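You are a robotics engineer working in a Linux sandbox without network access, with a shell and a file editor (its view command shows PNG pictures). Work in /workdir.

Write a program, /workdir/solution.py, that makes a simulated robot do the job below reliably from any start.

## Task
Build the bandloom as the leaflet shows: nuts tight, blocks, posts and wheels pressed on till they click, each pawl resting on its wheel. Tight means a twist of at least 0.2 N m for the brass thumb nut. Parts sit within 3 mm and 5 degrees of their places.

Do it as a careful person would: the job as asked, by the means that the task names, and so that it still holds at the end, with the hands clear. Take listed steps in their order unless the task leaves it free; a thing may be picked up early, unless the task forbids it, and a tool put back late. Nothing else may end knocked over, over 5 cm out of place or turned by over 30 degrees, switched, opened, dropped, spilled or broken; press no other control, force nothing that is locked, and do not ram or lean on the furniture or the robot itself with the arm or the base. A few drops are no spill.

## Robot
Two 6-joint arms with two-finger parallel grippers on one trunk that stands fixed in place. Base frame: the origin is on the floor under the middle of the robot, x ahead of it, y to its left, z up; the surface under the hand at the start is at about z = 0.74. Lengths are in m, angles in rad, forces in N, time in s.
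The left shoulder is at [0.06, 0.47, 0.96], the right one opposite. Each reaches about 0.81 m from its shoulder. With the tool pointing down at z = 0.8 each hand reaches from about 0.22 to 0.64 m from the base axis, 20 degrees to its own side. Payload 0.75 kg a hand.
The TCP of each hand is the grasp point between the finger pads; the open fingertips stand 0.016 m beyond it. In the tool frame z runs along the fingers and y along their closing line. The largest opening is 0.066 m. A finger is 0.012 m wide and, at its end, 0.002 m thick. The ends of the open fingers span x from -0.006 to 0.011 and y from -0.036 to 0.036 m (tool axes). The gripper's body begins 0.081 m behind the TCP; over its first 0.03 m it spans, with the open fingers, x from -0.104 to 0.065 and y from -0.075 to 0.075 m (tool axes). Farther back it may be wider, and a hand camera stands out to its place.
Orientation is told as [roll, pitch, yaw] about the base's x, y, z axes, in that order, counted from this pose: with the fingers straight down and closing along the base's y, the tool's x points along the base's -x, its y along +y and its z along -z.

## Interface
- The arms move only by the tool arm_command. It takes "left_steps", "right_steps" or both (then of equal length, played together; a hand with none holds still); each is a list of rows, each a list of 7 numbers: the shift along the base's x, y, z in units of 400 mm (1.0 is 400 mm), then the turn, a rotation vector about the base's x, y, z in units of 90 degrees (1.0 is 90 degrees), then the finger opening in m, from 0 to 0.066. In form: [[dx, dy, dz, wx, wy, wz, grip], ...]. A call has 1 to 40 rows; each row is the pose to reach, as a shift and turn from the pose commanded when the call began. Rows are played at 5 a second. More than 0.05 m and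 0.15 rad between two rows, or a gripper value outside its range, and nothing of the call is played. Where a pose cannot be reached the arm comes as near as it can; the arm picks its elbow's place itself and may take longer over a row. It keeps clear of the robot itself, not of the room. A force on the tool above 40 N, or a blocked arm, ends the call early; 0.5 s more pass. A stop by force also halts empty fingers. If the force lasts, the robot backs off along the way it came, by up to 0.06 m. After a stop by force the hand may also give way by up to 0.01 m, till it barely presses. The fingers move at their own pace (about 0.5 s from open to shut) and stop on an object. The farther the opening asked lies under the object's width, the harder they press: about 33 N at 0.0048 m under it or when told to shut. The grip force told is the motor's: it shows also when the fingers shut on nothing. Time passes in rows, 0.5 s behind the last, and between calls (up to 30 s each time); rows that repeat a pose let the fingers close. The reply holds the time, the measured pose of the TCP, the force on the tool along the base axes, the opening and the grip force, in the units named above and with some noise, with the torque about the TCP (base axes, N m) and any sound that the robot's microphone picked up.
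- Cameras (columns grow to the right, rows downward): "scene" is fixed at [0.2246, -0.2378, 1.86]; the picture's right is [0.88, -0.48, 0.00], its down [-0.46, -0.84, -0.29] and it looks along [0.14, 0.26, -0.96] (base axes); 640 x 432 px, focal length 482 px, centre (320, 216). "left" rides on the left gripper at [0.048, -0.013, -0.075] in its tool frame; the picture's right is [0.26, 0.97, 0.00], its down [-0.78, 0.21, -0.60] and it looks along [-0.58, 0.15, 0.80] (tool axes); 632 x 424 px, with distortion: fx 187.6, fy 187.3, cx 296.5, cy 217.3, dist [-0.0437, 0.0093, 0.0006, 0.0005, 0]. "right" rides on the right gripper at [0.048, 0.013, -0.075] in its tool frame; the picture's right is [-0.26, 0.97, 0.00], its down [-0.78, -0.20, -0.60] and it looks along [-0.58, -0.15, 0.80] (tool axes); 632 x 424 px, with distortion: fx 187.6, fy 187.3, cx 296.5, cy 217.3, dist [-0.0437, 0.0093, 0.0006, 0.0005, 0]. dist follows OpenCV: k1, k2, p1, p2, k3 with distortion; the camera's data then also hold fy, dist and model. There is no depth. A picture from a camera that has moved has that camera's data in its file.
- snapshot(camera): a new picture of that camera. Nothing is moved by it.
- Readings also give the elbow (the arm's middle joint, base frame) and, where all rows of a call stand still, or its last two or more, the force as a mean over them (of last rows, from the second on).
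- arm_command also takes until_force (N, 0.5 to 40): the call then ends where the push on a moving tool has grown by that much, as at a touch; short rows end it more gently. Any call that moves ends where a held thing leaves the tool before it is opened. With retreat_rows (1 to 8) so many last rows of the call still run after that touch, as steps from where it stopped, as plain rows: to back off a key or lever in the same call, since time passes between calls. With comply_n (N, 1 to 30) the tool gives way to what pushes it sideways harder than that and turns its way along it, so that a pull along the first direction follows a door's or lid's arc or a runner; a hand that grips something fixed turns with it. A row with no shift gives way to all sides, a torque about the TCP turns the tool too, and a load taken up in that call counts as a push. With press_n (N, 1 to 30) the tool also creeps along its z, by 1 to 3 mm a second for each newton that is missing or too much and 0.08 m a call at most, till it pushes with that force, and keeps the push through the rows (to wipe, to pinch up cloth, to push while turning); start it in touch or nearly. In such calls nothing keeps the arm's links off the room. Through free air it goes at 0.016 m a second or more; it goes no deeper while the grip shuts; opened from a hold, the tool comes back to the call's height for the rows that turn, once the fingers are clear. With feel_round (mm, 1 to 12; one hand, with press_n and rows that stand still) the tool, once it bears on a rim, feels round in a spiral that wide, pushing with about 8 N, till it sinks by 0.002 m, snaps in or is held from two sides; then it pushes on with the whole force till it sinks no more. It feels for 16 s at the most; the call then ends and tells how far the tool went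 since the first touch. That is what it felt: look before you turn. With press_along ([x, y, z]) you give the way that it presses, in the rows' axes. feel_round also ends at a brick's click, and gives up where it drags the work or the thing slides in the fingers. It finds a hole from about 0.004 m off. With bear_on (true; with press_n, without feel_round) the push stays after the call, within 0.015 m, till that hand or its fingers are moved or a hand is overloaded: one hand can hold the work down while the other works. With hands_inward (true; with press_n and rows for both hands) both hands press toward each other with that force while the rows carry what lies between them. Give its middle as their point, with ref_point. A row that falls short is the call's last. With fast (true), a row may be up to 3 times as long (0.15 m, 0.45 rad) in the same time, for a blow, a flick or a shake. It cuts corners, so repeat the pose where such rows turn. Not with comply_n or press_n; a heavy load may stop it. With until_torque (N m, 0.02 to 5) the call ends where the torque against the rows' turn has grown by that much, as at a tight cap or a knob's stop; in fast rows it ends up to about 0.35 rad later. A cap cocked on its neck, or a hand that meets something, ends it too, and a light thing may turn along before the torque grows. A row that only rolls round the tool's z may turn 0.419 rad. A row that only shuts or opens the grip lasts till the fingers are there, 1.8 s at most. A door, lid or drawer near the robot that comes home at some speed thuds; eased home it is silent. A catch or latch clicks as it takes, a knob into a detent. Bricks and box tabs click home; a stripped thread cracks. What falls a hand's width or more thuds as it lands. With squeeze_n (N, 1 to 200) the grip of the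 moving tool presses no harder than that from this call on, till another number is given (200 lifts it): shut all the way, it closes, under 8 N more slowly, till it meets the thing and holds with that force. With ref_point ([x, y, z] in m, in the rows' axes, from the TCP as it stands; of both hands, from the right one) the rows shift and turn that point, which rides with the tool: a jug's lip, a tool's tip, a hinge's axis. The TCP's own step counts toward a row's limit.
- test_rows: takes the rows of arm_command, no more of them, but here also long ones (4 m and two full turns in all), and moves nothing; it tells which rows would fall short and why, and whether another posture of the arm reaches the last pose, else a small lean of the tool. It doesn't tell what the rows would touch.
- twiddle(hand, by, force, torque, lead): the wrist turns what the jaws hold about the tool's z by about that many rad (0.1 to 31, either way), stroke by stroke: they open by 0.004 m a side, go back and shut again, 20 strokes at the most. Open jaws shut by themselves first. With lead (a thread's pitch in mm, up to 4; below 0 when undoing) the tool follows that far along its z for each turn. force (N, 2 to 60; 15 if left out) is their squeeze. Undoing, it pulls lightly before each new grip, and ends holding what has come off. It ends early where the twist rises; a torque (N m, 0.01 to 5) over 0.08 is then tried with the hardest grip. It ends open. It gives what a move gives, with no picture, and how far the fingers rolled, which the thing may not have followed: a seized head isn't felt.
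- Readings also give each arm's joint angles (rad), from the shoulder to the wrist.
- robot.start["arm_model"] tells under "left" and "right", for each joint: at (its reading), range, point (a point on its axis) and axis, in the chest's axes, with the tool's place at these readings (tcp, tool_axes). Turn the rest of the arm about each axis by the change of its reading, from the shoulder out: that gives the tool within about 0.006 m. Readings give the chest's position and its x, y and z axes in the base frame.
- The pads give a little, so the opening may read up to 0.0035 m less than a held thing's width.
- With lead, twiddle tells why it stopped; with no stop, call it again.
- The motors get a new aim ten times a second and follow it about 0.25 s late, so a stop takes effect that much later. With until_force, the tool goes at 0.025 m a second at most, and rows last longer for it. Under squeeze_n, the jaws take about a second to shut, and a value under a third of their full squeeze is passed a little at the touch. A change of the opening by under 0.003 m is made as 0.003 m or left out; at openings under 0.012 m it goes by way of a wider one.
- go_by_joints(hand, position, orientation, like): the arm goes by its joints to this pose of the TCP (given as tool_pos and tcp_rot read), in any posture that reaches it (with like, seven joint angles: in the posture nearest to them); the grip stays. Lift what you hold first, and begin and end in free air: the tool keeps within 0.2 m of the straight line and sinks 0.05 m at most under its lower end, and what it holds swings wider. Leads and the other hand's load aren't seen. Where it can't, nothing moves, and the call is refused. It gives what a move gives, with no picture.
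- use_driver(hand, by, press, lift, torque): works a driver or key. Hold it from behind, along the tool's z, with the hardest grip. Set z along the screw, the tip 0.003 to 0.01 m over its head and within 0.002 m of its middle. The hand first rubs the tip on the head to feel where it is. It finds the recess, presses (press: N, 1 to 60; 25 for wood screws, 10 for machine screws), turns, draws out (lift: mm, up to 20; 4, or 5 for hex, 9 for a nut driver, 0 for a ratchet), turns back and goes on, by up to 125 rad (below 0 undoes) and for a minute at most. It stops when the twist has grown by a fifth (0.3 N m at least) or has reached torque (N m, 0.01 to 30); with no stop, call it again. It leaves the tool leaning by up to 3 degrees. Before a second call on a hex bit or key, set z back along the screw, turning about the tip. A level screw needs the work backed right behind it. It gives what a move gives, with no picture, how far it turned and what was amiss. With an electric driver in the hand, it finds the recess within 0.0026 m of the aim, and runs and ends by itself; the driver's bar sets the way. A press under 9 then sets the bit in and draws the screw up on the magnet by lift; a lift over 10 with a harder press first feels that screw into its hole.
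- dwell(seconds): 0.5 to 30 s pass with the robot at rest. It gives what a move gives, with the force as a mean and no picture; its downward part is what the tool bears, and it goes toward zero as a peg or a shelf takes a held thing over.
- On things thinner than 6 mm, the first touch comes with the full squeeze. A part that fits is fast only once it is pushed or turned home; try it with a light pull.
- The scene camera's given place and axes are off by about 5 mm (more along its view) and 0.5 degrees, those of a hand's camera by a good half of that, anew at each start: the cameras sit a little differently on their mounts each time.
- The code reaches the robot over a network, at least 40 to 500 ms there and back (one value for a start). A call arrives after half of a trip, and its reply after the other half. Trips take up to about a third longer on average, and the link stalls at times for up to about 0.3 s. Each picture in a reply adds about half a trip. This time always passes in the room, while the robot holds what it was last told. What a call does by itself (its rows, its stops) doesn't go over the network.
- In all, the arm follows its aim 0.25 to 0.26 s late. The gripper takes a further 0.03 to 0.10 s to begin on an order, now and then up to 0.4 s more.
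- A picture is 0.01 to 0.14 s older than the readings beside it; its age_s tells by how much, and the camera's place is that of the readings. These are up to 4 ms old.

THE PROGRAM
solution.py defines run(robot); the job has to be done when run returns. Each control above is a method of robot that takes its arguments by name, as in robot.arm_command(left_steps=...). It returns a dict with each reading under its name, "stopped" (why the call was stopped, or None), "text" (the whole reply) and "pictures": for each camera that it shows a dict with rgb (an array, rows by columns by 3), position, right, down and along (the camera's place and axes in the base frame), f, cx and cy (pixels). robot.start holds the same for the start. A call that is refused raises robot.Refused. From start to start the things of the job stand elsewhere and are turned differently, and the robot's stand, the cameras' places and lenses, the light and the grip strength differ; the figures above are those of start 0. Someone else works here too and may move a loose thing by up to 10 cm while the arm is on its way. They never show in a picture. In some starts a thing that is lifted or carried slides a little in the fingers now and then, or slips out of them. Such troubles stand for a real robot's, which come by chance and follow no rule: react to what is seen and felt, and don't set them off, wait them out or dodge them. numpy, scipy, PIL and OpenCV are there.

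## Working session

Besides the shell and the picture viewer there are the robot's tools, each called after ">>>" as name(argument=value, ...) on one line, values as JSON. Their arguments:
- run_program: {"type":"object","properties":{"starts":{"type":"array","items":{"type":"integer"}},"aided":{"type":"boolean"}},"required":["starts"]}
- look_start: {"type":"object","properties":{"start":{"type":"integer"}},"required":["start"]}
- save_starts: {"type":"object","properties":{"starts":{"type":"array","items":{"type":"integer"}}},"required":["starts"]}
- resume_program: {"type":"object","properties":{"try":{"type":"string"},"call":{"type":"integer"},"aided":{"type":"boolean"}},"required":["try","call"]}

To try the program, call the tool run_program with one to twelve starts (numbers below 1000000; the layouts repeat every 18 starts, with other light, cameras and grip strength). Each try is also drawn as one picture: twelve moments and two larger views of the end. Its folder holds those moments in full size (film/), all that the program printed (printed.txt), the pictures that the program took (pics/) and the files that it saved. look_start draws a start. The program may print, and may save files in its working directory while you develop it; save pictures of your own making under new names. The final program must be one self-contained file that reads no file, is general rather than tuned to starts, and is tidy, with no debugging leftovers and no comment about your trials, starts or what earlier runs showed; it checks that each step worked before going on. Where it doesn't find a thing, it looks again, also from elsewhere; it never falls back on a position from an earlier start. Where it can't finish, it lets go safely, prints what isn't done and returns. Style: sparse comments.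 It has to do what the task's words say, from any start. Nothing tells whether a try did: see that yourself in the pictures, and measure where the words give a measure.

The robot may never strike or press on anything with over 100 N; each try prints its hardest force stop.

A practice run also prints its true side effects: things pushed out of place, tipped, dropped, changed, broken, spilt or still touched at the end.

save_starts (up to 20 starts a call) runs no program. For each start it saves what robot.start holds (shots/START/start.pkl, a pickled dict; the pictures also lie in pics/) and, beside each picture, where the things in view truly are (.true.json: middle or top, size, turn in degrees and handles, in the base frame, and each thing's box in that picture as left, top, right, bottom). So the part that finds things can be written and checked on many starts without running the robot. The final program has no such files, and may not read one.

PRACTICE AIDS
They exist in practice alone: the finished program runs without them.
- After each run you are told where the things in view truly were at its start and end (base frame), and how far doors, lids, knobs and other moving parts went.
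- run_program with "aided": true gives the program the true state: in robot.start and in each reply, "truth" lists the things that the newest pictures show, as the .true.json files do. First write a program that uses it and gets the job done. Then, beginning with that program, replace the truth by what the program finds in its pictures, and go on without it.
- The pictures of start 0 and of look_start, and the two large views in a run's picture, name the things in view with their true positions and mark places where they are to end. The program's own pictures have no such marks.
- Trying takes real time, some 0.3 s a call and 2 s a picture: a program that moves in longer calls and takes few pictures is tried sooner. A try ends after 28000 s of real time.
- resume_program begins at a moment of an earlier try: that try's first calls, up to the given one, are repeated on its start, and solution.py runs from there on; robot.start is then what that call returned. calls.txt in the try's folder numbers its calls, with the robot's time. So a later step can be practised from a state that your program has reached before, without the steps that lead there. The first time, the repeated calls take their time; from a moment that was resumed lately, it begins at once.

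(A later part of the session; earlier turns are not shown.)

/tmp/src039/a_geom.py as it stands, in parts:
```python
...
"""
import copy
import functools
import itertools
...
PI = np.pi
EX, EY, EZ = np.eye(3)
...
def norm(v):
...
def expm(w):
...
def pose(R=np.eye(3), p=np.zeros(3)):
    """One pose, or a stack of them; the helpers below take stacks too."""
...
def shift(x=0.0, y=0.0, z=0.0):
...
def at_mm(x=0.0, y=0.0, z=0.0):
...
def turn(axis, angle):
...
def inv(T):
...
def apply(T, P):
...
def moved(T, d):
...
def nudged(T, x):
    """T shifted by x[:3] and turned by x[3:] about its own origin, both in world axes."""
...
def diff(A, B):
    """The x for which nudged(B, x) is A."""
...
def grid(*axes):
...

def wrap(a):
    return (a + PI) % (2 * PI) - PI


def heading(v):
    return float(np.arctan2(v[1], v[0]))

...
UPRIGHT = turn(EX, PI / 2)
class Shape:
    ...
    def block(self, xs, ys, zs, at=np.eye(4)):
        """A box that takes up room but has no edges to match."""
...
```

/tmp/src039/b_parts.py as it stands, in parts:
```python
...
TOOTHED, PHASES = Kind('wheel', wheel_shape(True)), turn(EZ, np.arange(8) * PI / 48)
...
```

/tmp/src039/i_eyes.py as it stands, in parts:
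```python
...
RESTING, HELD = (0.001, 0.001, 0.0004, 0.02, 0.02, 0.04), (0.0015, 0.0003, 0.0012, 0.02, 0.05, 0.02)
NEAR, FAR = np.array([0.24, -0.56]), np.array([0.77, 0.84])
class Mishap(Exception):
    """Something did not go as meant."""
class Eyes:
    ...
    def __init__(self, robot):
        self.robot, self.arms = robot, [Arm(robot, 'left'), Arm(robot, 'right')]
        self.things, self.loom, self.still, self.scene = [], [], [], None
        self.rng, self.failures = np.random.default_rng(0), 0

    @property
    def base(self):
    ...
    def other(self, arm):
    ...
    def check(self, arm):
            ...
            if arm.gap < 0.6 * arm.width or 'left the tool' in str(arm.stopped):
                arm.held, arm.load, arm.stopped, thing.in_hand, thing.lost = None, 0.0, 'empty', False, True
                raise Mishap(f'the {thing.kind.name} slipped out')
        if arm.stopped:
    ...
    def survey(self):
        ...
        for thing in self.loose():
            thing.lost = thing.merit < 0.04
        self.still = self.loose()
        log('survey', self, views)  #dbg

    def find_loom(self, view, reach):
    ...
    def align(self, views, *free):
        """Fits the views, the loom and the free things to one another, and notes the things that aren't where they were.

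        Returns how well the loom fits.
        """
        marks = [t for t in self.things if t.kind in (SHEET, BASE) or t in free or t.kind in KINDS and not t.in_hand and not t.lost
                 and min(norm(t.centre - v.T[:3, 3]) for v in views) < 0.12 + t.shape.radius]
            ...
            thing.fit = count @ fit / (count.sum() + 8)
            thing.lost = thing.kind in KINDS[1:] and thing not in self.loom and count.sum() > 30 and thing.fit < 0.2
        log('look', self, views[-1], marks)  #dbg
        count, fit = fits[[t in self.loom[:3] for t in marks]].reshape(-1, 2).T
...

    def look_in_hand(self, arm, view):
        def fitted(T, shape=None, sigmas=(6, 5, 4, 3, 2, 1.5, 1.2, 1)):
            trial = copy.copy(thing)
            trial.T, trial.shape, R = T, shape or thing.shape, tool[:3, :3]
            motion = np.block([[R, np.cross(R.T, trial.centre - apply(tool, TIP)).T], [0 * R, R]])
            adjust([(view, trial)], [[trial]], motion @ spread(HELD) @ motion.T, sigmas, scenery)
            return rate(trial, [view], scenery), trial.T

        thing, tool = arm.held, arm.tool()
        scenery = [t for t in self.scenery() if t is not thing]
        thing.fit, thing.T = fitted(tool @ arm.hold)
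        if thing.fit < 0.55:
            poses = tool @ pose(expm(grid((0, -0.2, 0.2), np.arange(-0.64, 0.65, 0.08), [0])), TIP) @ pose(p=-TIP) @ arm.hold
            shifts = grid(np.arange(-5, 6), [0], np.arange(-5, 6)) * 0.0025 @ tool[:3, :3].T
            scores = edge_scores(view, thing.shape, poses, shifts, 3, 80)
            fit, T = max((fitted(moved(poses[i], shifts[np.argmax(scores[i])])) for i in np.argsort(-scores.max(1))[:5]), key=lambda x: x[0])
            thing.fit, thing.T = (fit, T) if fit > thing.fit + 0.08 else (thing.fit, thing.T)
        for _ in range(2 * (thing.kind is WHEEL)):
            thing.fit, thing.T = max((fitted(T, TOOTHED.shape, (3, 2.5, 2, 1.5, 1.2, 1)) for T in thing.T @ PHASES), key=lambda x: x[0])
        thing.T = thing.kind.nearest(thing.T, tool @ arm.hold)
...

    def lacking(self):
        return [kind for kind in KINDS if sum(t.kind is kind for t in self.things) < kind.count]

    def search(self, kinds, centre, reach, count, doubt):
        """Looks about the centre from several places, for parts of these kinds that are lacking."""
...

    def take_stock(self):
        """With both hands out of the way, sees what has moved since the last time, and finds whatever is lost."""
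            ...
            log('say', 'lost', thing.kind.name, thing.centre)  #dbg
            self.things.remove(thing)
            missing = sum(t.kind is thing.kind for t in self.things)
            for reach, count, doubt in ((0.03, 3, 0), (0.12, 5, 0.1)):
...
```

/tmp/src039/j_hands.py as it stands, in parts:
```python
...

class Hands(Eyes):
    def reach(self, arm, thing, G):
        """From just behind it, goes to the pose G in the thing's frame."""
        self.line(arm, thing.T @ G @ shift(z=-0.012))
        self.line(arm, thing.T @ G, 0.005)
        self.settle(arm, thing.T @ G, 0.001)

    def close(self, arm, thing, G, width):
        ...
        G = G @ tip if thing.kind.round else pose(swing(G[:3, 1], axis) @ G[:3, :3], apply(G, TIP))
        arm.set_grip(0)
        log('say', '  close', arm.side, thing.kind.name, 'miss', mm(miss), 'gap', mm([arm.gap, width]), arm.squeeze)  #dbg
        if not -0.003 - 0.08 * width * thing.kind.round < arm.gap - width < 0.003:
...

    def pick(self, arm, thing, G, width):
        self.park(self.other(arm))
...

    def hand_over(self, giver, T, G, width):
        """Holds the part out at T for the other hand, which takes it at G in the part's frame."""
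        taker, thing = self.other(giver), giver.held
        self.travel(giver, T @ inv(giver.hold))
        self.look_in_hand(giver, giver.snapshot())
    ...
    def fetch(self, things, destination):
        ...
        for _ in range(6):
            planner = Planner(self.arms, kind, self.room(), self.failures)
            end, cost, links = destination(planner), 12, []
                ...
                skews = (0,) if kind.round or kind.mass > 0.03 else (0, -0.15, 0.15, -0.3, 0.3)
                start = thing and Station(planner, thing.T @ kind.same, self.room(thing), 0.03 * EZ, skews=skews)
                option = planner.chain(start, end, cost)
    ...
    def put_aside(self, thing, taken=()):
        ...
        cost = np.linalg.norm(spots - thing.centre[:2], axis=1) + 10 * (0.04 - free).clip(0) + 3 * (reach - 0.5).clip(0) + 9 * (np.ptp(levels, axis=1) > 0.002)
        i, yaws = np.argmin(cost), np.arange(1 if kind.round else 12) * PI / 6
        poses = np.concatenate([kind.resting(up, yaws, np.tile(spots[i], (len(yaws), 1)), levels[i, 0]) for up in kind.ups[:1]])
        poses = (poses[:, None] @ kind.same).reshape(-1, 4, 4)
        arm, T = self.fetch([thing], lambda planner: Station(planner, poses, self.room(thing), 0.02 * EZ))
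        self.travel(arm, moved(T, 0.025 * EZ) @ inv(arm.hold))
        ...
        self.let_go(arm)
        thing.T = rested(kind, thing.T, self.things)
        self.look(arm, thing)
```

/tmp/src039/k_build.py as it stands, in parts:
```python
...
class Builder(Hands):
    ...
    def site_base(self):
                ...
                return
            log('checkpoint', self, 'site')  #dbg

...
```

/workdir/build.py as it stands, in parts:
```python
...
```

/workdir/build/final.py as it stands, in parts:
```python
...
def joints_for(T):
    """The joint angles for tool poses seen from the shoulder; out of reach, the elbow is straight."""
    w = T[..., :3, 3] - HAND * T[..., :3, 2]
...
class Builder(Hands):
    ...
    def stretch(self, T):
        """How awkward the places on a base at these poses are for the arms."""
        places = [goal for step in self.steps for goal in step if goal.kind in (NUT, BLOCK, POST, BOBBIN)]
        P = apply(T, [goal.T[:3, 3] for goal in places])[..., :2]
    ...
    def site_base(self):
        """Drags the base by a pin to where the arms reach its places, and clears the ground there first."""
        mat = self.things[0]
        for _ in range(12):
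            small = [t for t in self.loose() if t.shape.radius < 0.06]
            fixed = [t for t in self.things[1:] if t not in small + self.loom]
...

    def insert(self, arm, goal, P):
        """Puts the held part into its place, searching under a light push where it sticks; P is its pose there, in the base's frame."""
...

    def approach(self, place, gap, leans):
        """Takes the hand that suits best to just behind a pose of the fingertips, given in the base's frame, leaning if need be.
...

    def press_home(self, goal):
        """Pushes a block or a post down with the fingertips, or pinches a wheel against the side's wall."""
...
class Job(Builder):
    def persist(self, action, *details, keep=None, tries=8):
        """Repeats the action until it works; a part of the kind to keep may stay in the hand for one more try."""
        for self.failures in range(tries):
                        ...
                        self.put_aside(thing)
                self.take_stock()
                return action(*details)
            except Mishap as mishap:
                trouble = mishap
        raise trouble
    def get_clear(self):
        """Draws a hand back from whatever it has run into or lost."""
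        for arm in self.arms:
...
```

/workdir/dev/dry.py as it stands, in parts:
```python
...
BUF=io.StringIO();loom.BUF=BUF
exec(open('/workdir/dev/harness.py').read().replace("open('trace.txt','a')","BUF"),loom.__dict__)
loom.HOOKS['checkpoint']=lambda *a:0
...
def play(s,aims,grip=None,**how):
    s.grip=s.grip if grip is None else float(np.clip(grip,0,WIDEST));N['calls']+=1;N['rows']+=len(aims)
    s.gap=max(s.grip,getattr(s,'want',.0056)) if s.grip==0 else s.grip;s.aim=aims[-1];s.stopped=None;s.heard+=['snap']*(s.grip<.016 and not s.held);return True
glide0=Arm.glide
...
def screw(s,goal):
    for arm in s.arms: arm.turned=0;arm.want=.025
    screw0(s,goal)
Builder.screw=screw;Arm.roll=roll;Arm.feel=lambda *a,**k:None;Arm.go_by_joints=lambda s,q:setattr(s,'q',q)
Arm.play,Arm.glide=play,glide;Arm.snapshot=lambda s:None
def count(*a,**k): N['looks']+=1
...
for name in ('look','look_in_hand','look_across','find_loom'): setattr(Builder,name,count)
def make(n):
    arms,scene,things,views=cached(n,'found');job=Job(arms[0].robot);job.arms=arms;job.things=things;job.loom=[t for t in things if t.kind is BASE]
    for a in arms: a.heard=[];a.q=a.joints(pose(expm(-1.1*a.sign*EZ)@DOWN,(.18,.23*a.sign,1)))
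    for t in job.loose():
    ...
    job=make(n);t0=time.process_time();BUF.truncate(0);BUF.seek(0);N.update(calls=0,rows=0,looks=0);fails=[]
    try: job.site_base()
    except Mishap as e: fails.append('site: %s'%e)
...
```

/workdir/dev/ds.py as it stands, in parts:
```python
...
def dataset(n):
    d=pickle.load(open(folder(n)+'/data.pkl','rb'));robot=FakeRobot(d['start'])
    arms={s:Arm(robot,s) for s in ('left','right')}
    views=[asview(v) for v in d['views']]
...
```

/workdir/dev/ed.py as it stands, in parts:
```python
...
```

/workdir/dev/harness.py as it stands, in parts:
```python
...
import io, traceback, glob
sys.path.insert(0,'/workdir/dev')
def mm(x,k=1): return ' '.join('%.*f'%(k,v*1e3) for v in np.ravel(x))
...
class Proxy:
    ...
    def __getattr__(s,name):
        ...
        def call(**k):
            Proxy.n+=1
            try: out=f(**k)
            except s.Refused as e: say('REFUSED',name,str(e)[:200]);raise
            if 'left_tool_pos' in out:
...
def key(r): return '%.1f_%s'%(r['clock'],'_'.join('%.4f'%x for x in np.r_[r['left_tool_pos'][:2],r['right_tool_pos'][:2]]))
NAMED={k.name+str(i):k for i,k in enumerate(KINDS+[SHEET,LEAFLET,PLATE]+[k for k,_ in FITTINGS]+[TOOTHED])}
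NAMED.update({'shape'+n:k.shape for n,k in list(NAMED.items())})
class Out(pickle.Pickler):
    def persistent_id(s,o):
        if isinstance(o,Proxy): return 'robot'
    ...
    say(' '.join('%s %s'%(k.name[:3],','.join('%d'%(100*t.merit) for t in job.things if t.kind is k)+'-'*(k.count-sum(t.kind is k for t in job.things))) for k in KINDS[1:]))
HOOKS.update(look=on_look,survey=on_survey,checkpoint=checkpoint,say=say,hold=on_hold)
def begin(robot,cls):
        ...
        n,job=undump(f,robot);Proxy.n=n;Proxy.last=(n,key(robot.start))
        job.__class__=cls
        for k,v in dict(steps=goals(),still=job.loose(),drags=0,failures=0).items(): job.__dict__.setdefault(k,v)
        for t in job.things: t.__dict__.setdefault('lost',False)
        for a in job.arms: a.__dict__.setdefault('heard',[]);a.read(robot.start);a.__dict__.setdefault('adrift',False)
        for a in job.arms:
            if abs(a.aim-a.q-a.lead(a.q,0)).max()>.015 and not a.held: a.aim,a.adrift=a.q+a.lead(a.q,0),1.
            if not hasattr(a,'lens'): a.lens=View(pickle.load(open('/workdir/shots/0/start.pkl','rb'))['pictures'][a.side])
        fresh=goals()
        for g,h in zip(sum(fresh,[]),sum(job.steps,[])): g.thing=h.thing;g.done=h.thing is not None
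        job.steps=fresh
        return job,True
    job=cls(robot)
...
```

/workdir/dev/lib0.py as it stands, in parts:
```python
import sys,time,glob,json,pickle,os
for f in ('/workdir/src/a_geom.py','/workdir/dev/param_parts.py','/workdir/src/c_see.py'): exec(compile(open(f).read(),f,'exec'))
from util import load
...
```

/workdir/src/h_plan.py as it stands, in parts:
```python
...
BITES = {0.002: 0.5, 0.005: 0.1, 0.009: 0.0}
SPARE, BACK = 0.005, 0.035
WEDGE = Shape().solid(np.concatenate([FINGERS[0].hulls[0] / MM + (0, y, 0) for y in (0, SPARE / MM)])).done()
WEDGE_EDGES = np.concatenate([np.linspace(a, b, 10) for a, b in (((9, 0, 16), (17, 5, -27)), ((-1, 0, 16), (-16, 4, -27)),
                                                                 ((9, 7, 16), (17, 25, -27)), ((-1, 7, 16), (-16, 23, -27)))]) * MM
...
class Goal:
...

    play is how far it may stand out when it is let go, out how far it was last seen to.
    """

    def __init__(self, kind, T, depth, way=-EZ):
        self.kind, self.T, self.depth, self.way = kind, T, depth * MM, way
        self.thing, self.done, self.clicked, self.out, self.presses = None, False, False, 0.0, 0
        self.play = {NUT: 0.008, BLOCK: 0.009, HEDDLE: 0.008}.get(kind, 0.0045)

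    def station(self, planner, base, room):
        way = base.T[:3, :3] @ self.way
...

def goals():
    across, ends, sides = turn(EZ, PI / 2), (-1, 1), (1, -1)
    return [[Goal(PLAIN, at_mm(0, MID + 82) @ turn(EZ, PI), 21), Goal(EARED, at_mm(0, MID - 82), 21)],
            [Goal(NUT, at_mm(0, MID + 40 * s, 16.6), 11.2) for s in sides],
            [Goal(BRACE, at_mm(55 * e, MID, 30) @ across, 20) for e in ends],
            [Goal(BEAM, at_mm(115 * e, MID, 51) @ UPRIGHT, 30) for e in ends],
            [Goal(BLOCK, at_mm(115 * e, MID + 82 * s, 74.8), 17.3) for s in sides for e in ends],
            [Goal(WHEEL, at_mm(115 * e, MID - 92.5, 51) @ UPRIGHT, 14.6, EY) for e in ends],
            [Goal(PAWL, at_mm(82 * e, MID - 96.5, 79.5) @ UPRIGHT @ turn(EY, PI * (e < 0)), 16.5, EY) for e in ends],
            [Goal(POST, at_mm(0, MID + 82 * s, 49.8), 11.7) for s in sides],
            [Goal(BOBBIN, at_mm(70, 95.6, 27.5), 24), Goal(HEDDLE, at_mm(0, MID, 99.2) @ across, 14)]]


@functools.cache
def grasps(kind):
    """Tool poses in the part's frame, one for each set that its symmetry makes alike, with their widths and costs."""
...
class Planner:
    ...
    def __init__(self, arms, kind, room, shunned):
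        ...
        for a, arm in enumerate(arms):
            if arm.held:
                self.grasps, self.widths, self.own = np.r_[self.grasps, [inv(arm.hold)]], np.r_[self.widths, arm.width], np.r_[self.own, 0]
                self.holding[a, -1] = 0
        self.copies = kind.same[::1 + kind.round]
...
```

```bash
cd /workdir && python - <<'E'
import sys;sys.path.insert(0,'dev')
from ed import *
f='src/i_eyes.py'
edit(f,'''        self.robot, self.arms = robot, [Arm(robot, 'left'), Arm(robot, 'right')]
        self.things, self.loom, self.still, self.scene = [], [], [], None
        self.rng, self.failures = np.random.default_rng(0), 0
''','''        self.robot, self.heard = robot, []
        self.arms = [Arm(robot, side, self.heard) for side in ('left', 'right')]
        self.things, self.loom, self.still, self.duds, self.scene = [], [], [], [], None
        self.rng, self.failures, self.trying, self.shunned = np.random.default_rng(0), 0, None, []
''',
'''                arm.held, arm.load, arm.stopped, thing.in_hand, thing.lost = None, 0.0, 'empty', False, True
''','''                thing.T = rested(thing.kind, thing.T, self.things)
                arm.held, arm.load, arm.stopped, thing.in_hand, thing.lost = None, 0.0, 'empty', False, True
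''',
'''            thing.lost = thing.merit < 0.04
''','''            thing.lost = thing.merit < 0.04
        if self.lacking():
            self.search(self.lacking())
''',
'''to one another, and notes the things that aren't where they were.

        Returns how well the loom fits.
        """
''','''to one another. Returns how well the loom fits."""
''',
'''            thing.lost = thing.kind in KINDS[1:] and thing not in self.loom and count.sum() > 30 and thing.fit < 0.2
''','',
'''        if arm.held:
            self.look_in_hand(arm, view)
''','''        for thing in free:
            sharpen(thing, [view], self.scenery(), spread(RESTING))
        if arm.held:
            self.look_in_hand(arm, view)
''')
span(f,"    def look_in_hand(self, arm, view):","    def lacking(self):",'''    def look_in_hand(self, arm, view):
        thing, tool, scenery, sigmas = arm.held, arm.tool(), self.scenery(), (6, 5, 4, 3, 2, 1.5, 1.2, 1)
        R, T = tool[:3, :3], tool @ arm.hold
        motion = np.block([[R, np.cross(R.T, apply(T, thing.kind.centre) - apply(tool, TIP)).T], [0 * R, R]])
        prior = motion @ spread(HELD) @ motion.T
        found = fitted(thing, T, [view], scenery, prior, sigmas)
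        if found.fit < 0.55:
            poses = tool @ pose(expm(grid((0, -0.2, 0.2), np.arange(-0.64, 0.65, 0.08), [0])), TIP) @ pose(p=-TIP) @ arm.hold
            shifts = grid(np.arange(-5, 6), [0], np.arange(-5, 6)) * 0.0025 @ R.T
            scores = edge_scores(view, thing.shape, poses, shifts, 3, 80)
            slid = fittest(fitted(thing, moved(poses[i], shifts[np.argmax(scores[i])]), [view], scenery, prior, sigmas)
                           for i in np.argsort(-scores.max(1))[:5])
            found = slid if slid.fit > found.fit + 0.08 else found
        thing.T, thing.fit = thing.kind.nearest(found.T, T), found.fit
        sharpen(thing, [view], scenery, prior)
        log('hold', self, view, diff(inv(tool) @ thing.T, arm.hold), thing.fit)  #dbg
        arm.hold = inv(tool) @ thing.T

''')
span(f,"    def search(self, kinds, centre, reach, count, doubt):","    def take_stock(self):",'''    def gather(self, lo, hi, count, height):
        """About so many pictures of the ground between two corners, each arm taking those on its side."""
        spots, views = grid(*[np.linspace(a, b, int((b - a) / 0.04) + 2) for a, b in zip(lo, hi)], [MAT + 0.02]), []
        for arm in self.arms:
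            side = (spots[:, 1] - 0.03) * arm.sign
            own = spots[side > -0.08 if hi[1] - lo[1] > 0.15 else np.full(len(side), side.mean() > 0)]
            views += self.tour(arm, own, int(np.ceil(count * len(own) / len(spots))), height) if len(own) else []
        for view in views:
            self.align([view])
        return views

    def search(self, kinds):
        """Looks over the whole table for the lacking parts of these kinds."""
        find(kinds, self.gather(NEAR, FAR, 12, MAT + 0.1) + [self.overview()], self.things, NEAR - 0.05, FAR + 0.05, 0.3, self.duds)
        log('say', 'search', [(t.kind.name, t.centre, round(t.merit, 2)) for t in self.things[-2:] if t.kind in kinds])  #dbg

    def refind(self, thing):
        """Seeks a lost thing where it was, then farther round; till then it stays an obstacle."""
        kind, views, others = thing.kind, [], [t for t in self.things if t is not thing]
        turns = grid([0], [0], [0], *[np.array([0, -1, 1]) * min(0.25, 0.01 / kind.shape.radius)] * 3)
        for reach, count, doubt in ((0.02, 3, 0), (0.11, 5, 0.1)):
            lo, hi = (np.clip(thing.centre[:2] + sign * (reach + kind.shape.radius / 2), NEAR, FAR) for sign in (-1, 1))
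            views += self.gather(lo, hi, count, MAT + (0.1 if kind.shape.radius > 0.03 else 0.07))
            found = seek(kind, nudged(thing.T, turns), box_of(0.008, 0.004, (-0.008, -0.004, 0, 0.004)), views, others)
            if found and found.fit > 0.5 and strain(found, others) < 0.003:
                others.append(found)
            else:
                find([kind], views + [self.overview()], others, lo - 0.05, hi + 0.05, doubt, self.duds)
            log('say', 'refind', kind.name, reach, '%.2f' % (found.fit if found else 0), [(t.centre, round(t.merit, 2)) for t in others[len(self.things) - 1:]])  #dbg
            if len(others) >= len(self.things):
                self.things = others
                return
        self.things = others
        self.search([kind])

''')
span(f,"            self.things.remove(thing)\n",None,'''            self.refind(thing)
        self.still = self.loose()
''')

f='src/j_hands.py'
edit(f,'''        arm.set_grip(0)
        log('say', '  close',''','''        if norm(miss[:3]) < 0.006:
            arm.set_grip(0)
        log('say', '  close',''')
span(f,"    def pick(self, arm, thing, G, width):","    def hand_over(",'''    def way_out(self, thing):
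        """The shift that lifts the thing, or draws it out of a place on the loom."""
        for goal in self.goals:
            off = apply(inv(self.base.T), thing.T[:3, 3]) - goal.T[:3, 3]
            if goal.kind is thing.kind and norm(np.cross(off, goal.way)) < 0.006 and abs(off @ goal.way) < goal.depth:
                return -self.base.T[:3, :3] @ goal.way * (goal.depth + 0.01 + 0.022 * (goal.kind is BOBBIN))
        return 0.03 * EZ

    def pick(self, arm, thing, G, width):
        self.park(self.other(arm))
        room, gap, out, self.trying = self.room(arm=arm), width + 2 * SPARE, self.way_out(thing), G
        far = [T for T in thing.T @ G @ pose(p=np.outer((0.085, 0.07, 0.055), -EZ))
               if slack(arm.joints(T)) > 0.03 and room.clearance(hand_solids(T, gap)) > 0.005]
        self.travel(arm, far[0] if far else thing.T @ G @ shift(z=-BACK), gap)
        for near in range(2):
            if near:
                self.line(arm, thing.T @ G @ shift(z=-BACK), 0.02)
            before = thing.T
            self.look(arm, thing)
            log('say', '  seen', mm(diff(thing.T, before)), 'fit %.2f' % thing.fit)  #dbg
            if thing.fit < max(0.38 - 0.05 * self.failures, 0.25):
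                thing.T, thing.lost, self.trying = before, True, None
                self.duds.append(thing.centre)
                raise Mishap(f'the {thing.kind.name} is not where it was')
        self.reach(arm, thing, G)
        self.close(arm, thing, G, width)
        self.line(arm, moved(arm.tool(), out), 0.006)
        self.look(arm)

''')
edit(f,'''        taker, thing = self.other(giver), giver.held
''','''        taker, thing, self.trying = self.other(giver), giver.held, G
''',
"Planner(self.arms, kind, self.room(), self.failures)","Planner(self.arms, kind, self.room(), self.shunned)",
"self.room(thing), 0.03 * EZ, skews=skews)","self.room(thing), self.way_out(thing), skews=skews)",
'''class Hands(Eyes):
''','''class Hands(Eyes):
    def __init__(self, robot):
        super().__init__(robot)
        self.goals = goals()

''',
'''        i, yaws = np.argmin(cost), np.arange(1 if kind.round else 12) * PI / 6
        poses = np.concatenate([kind.resting(up, yaws, np.tile(spots[i], (len(yaws), 1)), levels[i, 0]) for up in kind.ups[:1]])
        poses = (poses[:, None] @ kind.same).reshape(-1, 4, 4)
''','''        i, up = np.argmin(cost + 0.3 * (levels[:, 0] < MAT - 0.002)), kind.ups[0] if self.failures < 4 else thing.T[2, :3]
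        yaws = np.arange(1 if kind.round and abs(up[2]) > 0.99 else 12) * PI / 6
        poses = (kind.resting(up, yaws, np.tile(spots[i], (len(yaws), 1)), levels[i, 0])[:, None] @ kind.same).reshape(-1, 4, 4)
''',
'''        thing.T = rested(kind, thing.T, self.things)
        self.look(arm, thing)
''','''        thing.T = rested(kind, thing.T, self.things)
        self.look(arm, thing)
        thing.lost = thing.fit < 0.4
''')
f='src/h_plan.py'
span(f,"def goals():","@functools.cache\ndef grasps",'''def goals():
    """The parts' places, in the leaflet's order."""
    across, ends, sides = turn(EZ, PI / 2), (-1, 1), (1, -1)
    return [Goal(PLAIN, at_mm(0, MID + 82) @ turn(EZ, PI), 21), Goal(EARED, at_mm(0, MID - 82), 21),
            *[Goal(NUT, at_mm(0, MID + 40 * s, 16.6), 11.2) for s in sides],
            *[Goal(BRACE, at_mm(55 * e, MID, 30) @ across, 20) for e in ends],
            *[Goal(BEAM, at_mm(115 * e, MID, 51) @ UPRIGHT, 30) for e in ends],
            *[Goal(BLOCK, at_mm(115 * e, MID + 82 * s, 74.8), 17.3) for s in sides for e in ends],
            *[Goal(WHEEL, at_mm(115 * e, MID - 92.5, 51) @ UPRIGHT, 14.6, EY) for e in ends],
            *[Goal(PAWL, at_mm(82 * e, MID - 96.5, 79.5) @ UPRIGHT @ turn(EY, PI * (e < 0)), 16.5, EY) for e in ends],
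            *[Goal(POST, at_mm(0, MID + 82 * s, 49.8), 11.7) for s in sides],
            Goal(BOBBIN, at_mm(70, 95.6, 27.5), 24), Goal(HEDDLE, at_mm(0, MID, 99.2) @ across, 14)]


''')
edit(f,'''out how far it was last seen to.
''','''out and spin tell how it was last seen to stand.
''',
"self.thing, self.done, self.clicked, self.out, self.presses = None, False, False, 0.0, 0",
"self.thing, self.done, self.clicked, self.presses, self.out, self.spin = None, False, False, 0, 0.0, 0.0",
'''    def station(self, planner, base, room):''','''    def admits(self, T):
        """Whether a part at this pose in the base's frame is in its place, or as far in as it gets before it is driven home."""
        off = diff(self.kind.nearest(T, self.T), self.T).reshape(2, 3)
        (aside, tilt), (self.out, self.spin) = np.linalg.norm(np.cross(off, self.way), axis=1), -off @ self.way
        log('say', '  placed', mm(off), self.kind.name)  #dbg
        return (aside < 0.003 and tilt * self.kind.shape.radius < 0.005 and abs(self.spin) < 0.25
                and -0.003 < self.out < (0.009 if self.kind in (NUT, PAWL, *PRESSED) else 0.003))

    def station(self, planner, base, room):''',
"SPARE, BACK = 0.005, 0.035\n","SPARE, BACK = 0.005, 0.035\nPRESSED = BLOCK, POST, WHEEL\n")
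edit('src/a_geom.py',"import copy\n","import contextlib\nimport copy\n")
E
```

```text
(no output)
```

```bash
cd /workdir && python - <<'E'
import sys;sys.path.insert(0,'dev')
from ed import *
f='src/k_build.py'
edit(f,'''    def __init__(self, robot):
        super().__init__(robot)
        self.steps, self.drags = goals(), 0

''','''    drags = 0

''',
"places = [goal for step in self.steps for goal in step if goal.kind in","places = [goal for goal in self.goals if goal.kind in",
'''        mat = self.things[0]
        for _ in range(12):
''','''        self.take_stock()
        mat = self.things[0]
        for _ in range(12):
''')
span(f,"    def insert(self, arm, goal, P):","    def approach(",'''    def insert(self, arm, goal, place):
        """Puts the held part to its place, given in the base's frame, searching under a light push where it sticks."""
        def tool(out, aside=0.0, spin=0.0):
            motion = np.concatenate(np.broadcast_arrays(aside - np.multiply.outer(out, way), np.multiply.outer(spin, way)), -1)
            return nudged(self.base.T @ aim, motion) @ inv(arm.hold)

        def off():
            return diff(inv(self.base.T) @ arm.held.T, aim)

        def left():
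            return -off()[:3] @ goal.way

        def go(out, free):
            self.line(arm, tool(out), 0.002)
            arm.steer(self.base.T[:3, :3] @ (off()[:3] * free))
            log('say', '  tap', mm(off()), arm.force)  #dbg

        def spiral(out):
            s, start = np.linspace(0, 1, 38), self.rng.uniform(0, 2 * PI)
            angles, size = 16 * s + start, np.minimum(6 * s, 1.2 - 1.2 * s)
            aside = np.outer(np.cos(angles), self.base.T[:3, 0]) + np.outer(np.sin(angles), np.cross(way, self.base.T[:3, 0]))
            spin = min(0.06, 0.004 / goal.kind.shape.radius) * np.sin(27 * s + start) * (upright and goal.kind not in (NUT, BOBBIN))
            arm.sweep(arm.joints(tool(out - stride * (0.35 + 0.45 * s), 0.7 * stride * size[:, None] * aside, size * spin)), np.zeros(3))
            self.check(arm)

        way, upright = self.base.T[:3, :3] @ goal.way, goal.way[2] < 0
        aim, out, stride = place, goal.depth, 0.008 if upright else 0.005
        self.park(self.other(arm))
        self.travel(arm, tool(goal.depth + 0.014))
        self.look(arm)
        for attempt in range(12):
            if attempt % 3 == 0:
                aim = moved(place, self.rng.normal(0, 0.0012 * (attempt > 3), 3) * (1 - abs(goal.way)))
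                self.line(arm, tool(out + 0.004), 0.005)
                self.look(arm)
                self.settle(arm, tool(out + 0.002), 0.0006, 4)
                log('say', '  hover', mm(off()))  #dbg
            else:
                spiral(out)
                self.look(arm)
                log('say', '  spiral', mm(off()), arm.force)  #dbg
            while left() > 0.2 * stride:
                out = left()
                go(max(out - stride, -stride / 2), 1 - abs(goal.way))
                if left() > out - 0.4 * stride:
                    break
            if left() < goal.play:
                self.look(arm)
                log('say', '  in', mm(off()))  #dbg
            out = left()
            if out < goal.play:
                break
        else:
            self.line(arm, tool(goal.depth + 0.014))
            raise Mishap(f'the {goal.kind.name} does not go in')
        aim = place
        for _ in range(4):
            if goal.kind in (BLOCK, POST, HEDDLE) and abs(off()[1]) > 0.0011:
                go(left() + 0.002, EY)

    def put_in(self, goal):
        """Brings a part to the goal and lets it go there. Returns the arm that did it."""
        if not self.held and not self.loose(goal.kind):
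            self.search([goal.kind])
        if not self.held and not self.loose(goal.kind):
            raise Mishap(f'no {goal.kind.name} is to be found')
        arm, T = self.fetch(self.held or self.loose(goal.kind), lambda planner: goal.station(planner, self.base, self.room()))
        self.insert(arm, goal, inv(self.base.T) @ T)
        log('checkpoint', self, 'inserted ' + goal.kind.name)  #dbg
        return self.release(arm, goal)

    def release(self, arm, goal):
        if goal.kind in (BLOCK, POST):
            self.press(arm, goal, 24)
        goal.thing, arm.held.T = arm.held, self.base.T @ goal.T
        self.loom.append(goal.thing)
        self.let_go(arm)
        return arm

    def sight(self, goal, views):
        """Fits the goal's part to the views, near its place. Tells whether they show it there."""
        thing, way = goal.thing, self.base.T[:3, :3] @ goal.way
        scenery, along = [t for t in self.scenery() if t is not thing], np.outer(way, way)
        prior = spread((0.001, 0.02)) + block_diag(0.003 ** 2 * along, 0.06 ** 2 * along)
        found = fittest(fitted(thing, moved(self.base.T @ goal.T, -out * way), views, scenery, prior) for out in (0, 0.004, 0.008, 0.012))
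        sharpen(found, views, scenery, prior)
        thing.T, thing.fit = found.T, found.fit
        log('say', '  sight', len(views), '%.2f' % thing.fit)  #dbg
        return goal.admits(inv(self.base.T) @ thing.T) and thing.fit > (0.47 if len(views) < 2 else 0.4)

    def inspect(self, goal, arm=None):
        """Makes sure that the goal's part is in its place: by the hand that is there, else from several sides."""
        centre = apply(self.base.T @ goal.T, goal.kind.centre)
        if not (arm and self.sight(goal, [self.look(arm)]) or self.sight(goal, self.gather(centre[:2] - 0.03, centre[:2] + 0.03, 4, MAT + 0.11))):
            self.disown(goal)
            raise Mishap(f'the {goal.kind.name} is not in its place')

    def disown(self, goal):
        self.loom.remove(goal.thing)
        goal.thing.lost, goal.thing, goal.done, goal.clicked = True, None, False, False

    def place(self, goal):
        self.take_stock()
        stray = [t for t in self.loose(goal.kind) if not goal.thing and not self.held and norm((t.T - self.base.T @ goal.T)[:3, 3]) < 0.01]
        if stray and goal.presses < 3 and goal.admits(inv(self.base.T) @ stray[0].T):
            goal.thing = stray[0]
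            self.loom.append(goal.thing)
        else:
            self.inspect(goal, None if goal.thing else self.put_in(goal))
        if goal.kind is NUT:
            self.screw(goal)
        elif goal.kind is PAWL:
            self.bed(goal)
        if not self.listen(goal) and goal.kind in PRESSED:
            self.press_home(goal)
        goal.done, goal.thing.T = True, self.base.T @ goal.T
        log('checkpoint', self, 'placed ' + goal.kind.name)  #dbg

    def listen(self, goal):
        """Whether the goal's part has clicked in; a pop casts doubt on its neighbours too."""
        for sound in self.heard:
            for other in self.goals if sound == 'pop' else ():
                if other.kind in PRESSED and norm((other.T - goal.T)[:3, 3]) < 0.06:
                    other.done = other.clicked = False
            goal.clicked = sound != 'pop'
        self.heard.clear()
        return goal.clicked

    def press(self, arm, goal, limit):
        """Pushes down harder and harder until the part snaps in or gives way, and then only lightly."""
        q, start = arm.q, arm.tool()
        for force in range(6, 60, 4):
            if self.listen(goal) or arm.stopped or force > 6 and arm.force[2] > limit or (start - arm.tool())[2, 3] > 0.01:
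                break
            arm.play([arm.pushing(q, -force * EZ)] * 3)
            log('say', '  press', force, mm(diff(inv(self.base.T) @ arm.tool(), inv(self.base.T) @ start)[:3]), arm.force)  #dbg
        arm.play(np.linspace(arm.aim, arm.pushing(arm.q, -4 * EZ), 4)[1:])

''')
span(f,"    def press_home(self, goal):",None,'''    def pinch(self, place, gap):
        """Pinches a part against the side's wall. Returns the arm that did it."""
        arm, G = self.approach(place, gap, np.outer((0, -0.3, 0.3), EY))
        self.reach(arm, self.base, G)
        arm.set_grip(0)
        log('say', '  pinch', mm(arm.gap), arm.squeeze, mm(diff(inv(self.base.T) @ arm.tool(), G)))  #dbg
        self.back_off(arm, gap - 2 * SPARE)
        return arm

    def press_home(self, goal):
        """Pushes a block or a post down with the fingertips, or pinches a wheel on."""
        x, y, z = goal.T[:3, 3]
        if goal.kind is WHEEL:
            arm = self.pinch(pose(expm(-0.27 * np.sign(x) * EZ) @ DOWN, (x + 0.0165 * np.sign(x), y - 0.0065, z + 0.003)), WIDEST)
        else:
            place = pose(expm(PI / 2 * EZ * (goal.kind is POST)) @ DOWN, (x, y, z + goal.kind.shape.hi[2] + max(goal.out, 0.002) + 0.004))
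            arm, G = self.approach(place, 0.015 if goal.kind is POST else 0.003, LEANS[:17])
            self.reach(arm, self.base, G)
            self.line(arm, moved(arm.tool(), -0.004 * EZ), 0.002)
            self.press(arm, goal, 33)
            self.line(arm, arm.tool() @ shift(z=-BACK))
        goal.presses += 1
        self.inspect(goal, arm)
        if not self.listen(goal) and (goal.out > 0.0012 or goal.presses < 2):
            if goal.presses % 3 == 0:
                self.disown(goal)
            raise Mishap(f'the {goal.kind.name} does not click')

    def bed(self, goal):
        """Pinches a pawl up to the wall if it stands off, and turns the wheel on until the pawl drops between two teeth."""
        x, y, z = goal.T[:3, 3]
        for attempt in range(5):
            if goal.out > 0.0018 and attempt % 3 == 0:
                arm = self.pinch(pose(DOWN, (x + 0.011 * np.sign(x), y + 0.006, z - 0.004)), 0.05)
            elif goal.spin * np.sign(x) > 0.06:
                arm, G = self.approach(pose(expm(PI / 2 * EZ) @ DOWN, (x + 0.052 * np.sign(x), y - 0.002, z - 0.008)), 0.0, LEANS[:17])
                self.reach(arm, self.base, G)
                self.line(arm, moved(arm.tool(), -0.013 * EZ), 0.002)
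                self.line(arm, arm.tool() @ shift(z=-BACK - 0.013))
            else:
                return
            self.inspect(goal, arm)

    def screw(self, goal):
        """Runs the nut down its stud, stroke by stroke, and near the end in short steps while watching the twist."""
        def joints(rolls, height=0.0):
            level = pose(DOWN, (self.base.T @ goal.T)[:3, 3] + (thread + height) * EZ)
            return arm.joints(level @ turn(EZ, rolls - arm.joints(level)[5]) @ pose(p=-TIP))

        nut, thread, idle, twist, misses = goal.thing, np.clip(goal.out, 0, 0.006), [0.1], 0.0, 0
        arm, _ = self.approach(pose(DOWN, goal.T[:3, 3] + 0.013 * EZ), 0.032, [(0, 0, 0)])
        for _ in range(14):
            arm.glide([joints(arm.q[5], 0.013)], grip=0.032)
            arm.roll(-2.8)
            nut.T = self.base.T @ goal.T @ shift(z=thread)
            self.look(arm)
            arm.glide([joints(-2.8, 0.006), joints(-2.8)], 0.004)
            arm.settle(joints(-2.8), 0.001)
            arm.set_grip(0)
            gap, start, roll = arm.gap, apply(arm.tool(), TIP), -2.8
            misses += abs(gap - 0.025) > 0.003
            while abs(gap - 0.025) < 0.003 and roll < 2.75 and twist < TIGHT and arm.gap > 0.023 and norm(apply(arm.tool(), TIP) - start) < 0.006:
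                step = min(0.08 if twist > 0.07 else 0.28 if thread < 0.003 else 5.6, 2.8 - roll)
                path, roll = joints(np.linspace(roll, roll + step, int(step / 0.14) + 2)), roll + step
                turned = arm.sweep(path, -6 * EZ, **{'until_torque': 0.2} if step > 1 else {})
                twist = arm.torque[2] - np.median(idle) if turned else max(twist, 0.1)
                idle += [arm.torque[2]] if turned and twist < 0.07 else []
                log('say', '  twist', '%.2f %.2f' % (arm.q[5], twist), mm(apply(inv(arm.tool()), nut.T[:3, 3])), mm(arm.gap)) if twist > 0.07 or step > 1 else 0  #dbg
                if not turned:
                    break
            thread = max(thread - (arm.q[5] + 2.8) / (2 * PI) * MM, 0.0)
            arm.glide([arm.q])
            arm.set_grip(0.032)
            if twist >= TIGHT or misses > 1:
                break
        self.line(arm, arm.tool() @ shift(z=-BACK))
        self.inspect(goal, arm)
        if twist < TIGHT or goal.out > 0.003:
            raise Mishap('the nut does not come tight')
''')
E
cat > src/l_run.py <<'E'


# ---------------------------------------------------------------- the job

class Job(Builder):
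    def persist(self, action, *details, keep=None, tries=8):
        """Repeats the action until it works; a part of the kind to keep may stay in the hand for one more try."""
        self.shunned = []
        for self.failures in range(tries):
            self.trying = None
            try:
                self.get_clear()
                for thing in self.held:
                    if thing.kind is not keep or self.failures % 3 == 2:
                        self.put_aside(thing)
                return action(*details)
            except Exception as error:
                trouble = error
                self.shunned += [] if self.trying is None else [self.trying]
                log('mishap', error)  #dbg
        raise Mishap(trouble)

    def get_clear(self):
        """Draws a hand back from whatever it has run into or lost."""
        for arm in self.arms:
            if arm.stopped and arm.stopped != 'out of reach':
                self.line(arm, moved(arm.tool(), 0.02 * EZ) if arm.held else arm.tool() @ shift(z=-BACK))
            if arm.stopped or arm.held:
                arm.set_grip(arm.grip)
                self.check(arm)

    def review(self):
        """Makes sure that the parts which only lie in their places are still there."""
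        self.take_stock()
        views = self.gather(self.base.T[:2, 3] - 0.14, self.base.T[:2, 3] + 0.14, 6, MAT + 0.15)
        for goal in self.goals:
            log('review', self, goal, views)  #dbg
            if goal.kind in (PAWL, BOBBIN, HEDDLE):
                goal.done = self.sight(goal, views) and goal.out < 0.003 and abs(goal.spin) < 0.08

    def complete(self):
        while todo := [goal for goal in self.goals if not goal.done]:
            self.persist(self.place, todo[0], keep=todo[0].kind)

    def build(self):
        if not self.loom:  #dbg
          if 1:  #dbg
            pass  #dbg
        self.loom or self.persist(self.survey, tries=3)
        log('checkpoint', self, 'survey') if len(self.loom) == 1 else 0  #dbg
        with contextlib.suppress(Mishap):
            len(self.loom) > 1 or self.persist(self.site_base, tries=4)
        self.complete()
        with contextlib.suppress(Mishap):
            self.persist(self.review, tries=2)
        self.complete()

    def withdraw(self):
        self.persist(lambda: [self.park(arm) for arm in self.arms], tries=6)


def run(robot):
    job = Job(robot)
    for stage in (job.build, job.withdraw):
        try:
            stage()
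        except Mishap as trouble:
            print('Gave up:', trouble)
    undone = [goal.kind.name for goal in job.goals if not goal.done]
    print('Not done: ' + ', '.join(undone) if undone else 'The bandloom is built.')
E
python - <<'E'
import sys;sys.path.insert(0,'/workdir/dev')
from ed import *
span('src/l_run.py',"    def build(self):","    def withdraw(",'''    def prepare(self):
        self.persist(self.survey, tries=3)
        log('checkpoint', self, 'survey')  #dbg
        with contextlib.suppress(Mishap):
            self.persist(self.site_base, tries=4)

    def build(self):
        self.complete()
        with contextlib.suppress(Mishap):
            self.persist(self.review, tries=2)
        self.complete()

''')
span('src/l_run.py',"    def withdraw(self):",None,'''    def withdraw(self):
        self.persist(lambda: [self.park(arm) for arm in self.arms], tries=6)


def run(robot):
    job = Job(robot)
    try:
        job.prepare()
        job.build()
    except Mishap as trouble:
        print('Gave up:', trouble)
    with contextlib.suppress(Mishap):
        job.withdraw()
    undone = [goal.kind.name for goal in job.goals if not goal.done]
    print('Not done: ' + ', '.join(undone) if undone else 'The bandloom is built.')
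''')
edit('dev/harness.py',"+[k for k,_ in FITTINGS]+[TOOTHED])}","+[k for k,_ in FITTINGS])}",
"NAMED.update({'shape'+n:k.shape for n,k in list(NAMED.items())})","NAMED.update({'shape'+n:k.shape for n,k in list(NAMED.items())})\nclass Halt(BaseException): pass\nLIMIT=2300",
"            Proxy.n+=1\n","            Proxy.n+=1\n            if Proxy.n>LIMIT: raise Halt('call limit')\n",
"HOOKS.update(look=",'''def on_mishap(e):
    say('MISHAP',e) if isinstance(e,Mishap) else say('MISHAP BUG',traceback.format_exc()[-700:])
    on_mishap.n=getattr(on_mishap,'n',0)+1
    if on_mishap.n>24: raise Halt('mishaps')
def on_review(job,goal,views):
    if goal is job.goals[0]: dump((job,views),'review.pkl')
    if goal.kind not in (PAWL,BOBBIN,HEDDLE): job.sight(goal,views);goal.thing.T=job.base.T@goal.T
HOOKS.update(mishap=on_mishap,review=on_review,look=''')
span('dev/harness.py',"        job.__class__=cls\n","        return job,True",'''        job.__class__=cls
        for a in job.arms: a.read(robot.start)
        job.heard.clear()
        for a in job.arms:
            if abs(a.aim-a.q-a.lead(a.q,0)).max()>.015 and not a.held: a.aim,a.adrift=a.q+a.lead(a.q,0),1.
        fresh=goals()
        for g,h in zip(fresh,job.goals): g.__dict__.update({k:v for k,v in h.__dict__.items() if k in ('thing','done','clicked','presses','out','spin')})
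        job.goals=fresh
''')
E
cat > dev/x_j.py <<'E'
exec(open('/workdir/dev/harness.py').read())
def run(robot):
    job,resumed=begin(robot,Job)
    try:
        try:
            for goal in [g for g in job.goals if not g.done][:1]:
                for arm in job.arms:
                    if arm.held and norm((arm.held.T-job.base.T@goal.T)[:3,3])<.009: job.release(arm,goal)
            if not resumed: job.prepare()
            elif len(job.loom)==1 and not any(t.kind in (PLAIN,EARED) for t in job.held): job.persist(job.site_base,tries=4)
            job.build()
        except Mishap as e: say('GAVE UP',e)
        with contextlib.suppress(Mishap): job.withdraw()
    except Halt as e: say('GAVE UP halt',e)
    import resource;say('END cpu %.0f mem %d'%(time.process_time(),resource.getrusage(0).ru_maxrss/1000),'UNDONE',[g.kind.name for g in job.goals if not g.done]);savelog()
    print('undone',[g.kind.name for g in job.goals if not g.done])
E
cat > dev/undef.py <<'E'
import ast,builtins,sys
src=open('/workdir/build/final.py').read();t=ast.parse(src);names=set(dir(builtins))
for n in ast.walk(t):
    if isinstance(n,(ast.FunctionDef,ast.ClassDef)): names.add(n.name)
    if isinstance(n,ast.Name) and isinstance(n.ctx,ast.Store): names.add(n.id)
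    if isinstance(n,ast.arg): names.add(n.arg)
    if isinstance(n,ast.alias): names.add((n.asname or n.name).split('.')[0])
    if isinstance(n,ast.ExceptHandler) and n.name: names.add(n.name)
used={n.id for n in ast.walk(t) if isinstance(n,ast.Name) and isinstance(n.ctx,ast.Load)}
attrs={n.attr for n in ast.walk(t) if isinstance(n,ast.Attribute)}
print('undefined',used-names,'unused',{n.name for n in ast.walk(t) if isinstance(n,(ast.FunctionDef,ast.ClassDef))}-used-attrs-{'run','__init__','__len__'},
 {x.id for n in t.body if isinstance(n,ast.Assign) for tt in n.targets for x in ast.walk(tt) if isinstance(x,ast.Name)}-used,'lines',src.count('\n'))
E
python build.py dev/x_j.py && python dev/undef.py
```

```text
undefined set() unused {'wrap'} set() lines 2423
```

```bash
cd /workdir && python - <<'E'
import sys;sys.path.insert(0,'/workdir/dev')
from ed import *
span('src/a_geom.py',"def wrap(a):","def heading(","")
edit('dev/ds.py',"Arm(robot,s) for","Arm(robot,s,[]) for")
edit('dev/dry.py',"s.heard+=['snap']*(s.grip<.016 and not s.held)","s.heard+=['snap']*(s.grip<.016 and not s.held and getattr(s,'pressing',0))",
"Arm.feel=lambda *a,**k:None;","",
"for a in arms: a.heard=[];","for a in arms: a.heard=job.heard;",
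"def make(n):",'''def inspect(s,goal,arm=None):
    goal.out=.006*(goal.kind is NUT and not any(getattr(a,'turned',0)>37 for a in s.arms));goal.spin=0
    if goal.kind is PAWL:
        goal.k=getattr(goal,'k',0)+1;goal.out=.003*(goal.k==1);goal.spin=.1*np.sign(goal.T[0,3])*(goal.k<3)
Builder.inspect=inspect;home0=Builder.press_home
def home(s,goal):
    for a in s.arms: a.pressing=1
    home0(s,goal)
    for a in s.arms: a.pressing=0
Builder.press_home=home
loom.HOOKS['mishap']=lambda e:(fails.append(str(e) if isinstance(e,Mishap) else loom.traceback.format_exc()[-300:]),loom.say('MISHAP',e))
def make(n):''',
"    screw0(s,goal)\n","    screw0(s,goal)\n    for arm in s.arms: arm.turned=0\n")
span('dev/dry.py',"    try: job.site_base()","    txt=BUF",'''    try: job.persist(job.site_base,tries=4)
    except Mishap as e: fails.append('SITE')
    for goal in job.goals:
        try: job.persist(job.place,goal,keep=goal.kind,tries=5)
        except Mishap as e:
            fails.append('GAVE UP');loom.say('FAIL',e)
            t=goal.thing or next((a.held for a in job.arms if a.held),None) or (job.loose(goal.kind)+[None])[0]
            for a in job.arms: a.held=None;a.gap=WIDEST;a.q=a.joints(pose(expm(-1.1*a.sign*EZ)@DOWN,(.18,.23*a.sign,1)))
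            if t: fails[-1]+=' %s %s%s'%(t.kind.name,t.centre.round(2),t.T[2,:3].round(1));t.in_hand=False;t.T=job.base.T@goal.T;job.loom.append(t)
''')
E
python build.py dev/x_j.py; cd dev; export OMP_NUM_THREADS=1 OPENBLAS_NUM_THREADS=1; (timeout 560 python dry.py 0 7 11 13 16 > /tmp/d1.txt 2>&1 &  timeout 560 python dry.py 12 15 17 6 8 > /tmp/d2.txt 2>&1; wait); cut -c1-600 /tmp/d1.txt /tmp/d2.txt
```

```text
0 43s 847 6560 216 base [0.439 0.094] -93 str 3.6 site 6 closes 39 oor 0 []
7 29s 796 5913 195 base [0.484 0.201] -109 str 0.5 site 3 closes 34 oor 0 []
11 50s 778 6370 233 base [0.525 0.099] -90 str 70.3 site 12 closes 44 oor 0 ['no way for the left arm', 'no way for the left arm', 'no way for the left arm', 'no way for the left arm', 'no way for the left arm', 'GAVE UP nut [0.54 0.1  0.78][ 0. -0.  1.]', 'no way to move the bobbin', 'no way to move the bobbin', 'no way to move the bobbin', 'no way to move the bobbin', 'no way to move the bobbin', 'GAVE UP bobbin [ 0.5  -0.36  0.77][-0.  0.  1.]']
13 29s 783 5801 190 base [0.497 0.215] -95 str 1.4 site 3 closes 32 oor 0 ['no way for the left arm']
16 36s 825 6386 206 base [0.46  0.221] -97 str 0.0 site 5 closes 36 oor 0 ['~~~~^^^^^^^^^^^^^^^^^^^^^^^^^^^^^^^^^^^^^^^^^^^^^^^^^^^^^^^^^^^^^^^\n  File "/workdir/build/loom.py", line 1761, in tour\n    seen += worth[i] * views[-1].open_to(spots, [t.solid for t in self.loom])\n                       ^^^^^^^^^^^^^^^^^\nAttributeError: \'NoneType\' object has no attribute \'open_to\'\n', '~~~~^^^^^^^^^^^^^^^^^^^^^^^^^^^^^^^^^^^^^^^^^^^^^^^^^^^^^^^^^^^^^^^\n  File "/workdir/build/loom.py", line 1761, in tour\n    seen += worth[i] * views[-1].open_to(spots, [t.solid for t in self.loom])\n          
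12 30s 749 5697 183 base [0.476 0.194] -110 str 0.4 site 2 closes 32 oor 0 ['no way to move the block', 'no way to move the block', 'no way to move the block', 'no way to move the block', 'no way to move the block', 'GAVE UP block [ 0.58 -0.23  0.75][0. 1. 0.]']
15 28s 754 5580 187 base [0.467 0.222] -97 str 0.0 site 4 closes 32 oor 0 ['no way to move the block', 'no way to move the block', 'no way to move the block', 'no way to move the block', 'no way to move the block', 'GAVE UP block [ 0.42 -0.03  0.76][-0.  1.  0.]']
17 29s 739 5495 181 base [0.484 0.229] -173 str 0.6 site 2 closes 33 oor 0 ['no way to move the wheel', 'no way to move the wheel', 'no way to move the wheel', 'no way to move the wheel', 'no way to move the wheel', 'GAVE UP wheel [ 0.3  -0.09  0.76][ 0.3 -0.   1. ]', 'no way to move the post', 'no way to move the post', 'no way to move the post', 'no way to move the post', 'no way to move the post', 'GAVE UP post [ 0.68 -0.23  0.75][-0.3  0.9 -0. ]']
6 43s 873 6277 238 base [0.523 0.203] -89 str 5.2 site 12 closes 42 oor 0 []
8 23s 736 5459 179 base [0.482 0.211] -95 str 0.7 site 3 closes 30 oor 0 ['no way to move the block', 'no way to move the block', 'no way to move the block', 'no way to move the block', 'no way to move the block', 'GAVE UP block [ 0.41 -0.19  0.76][ 0.1  0.8 -0.6]']
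```

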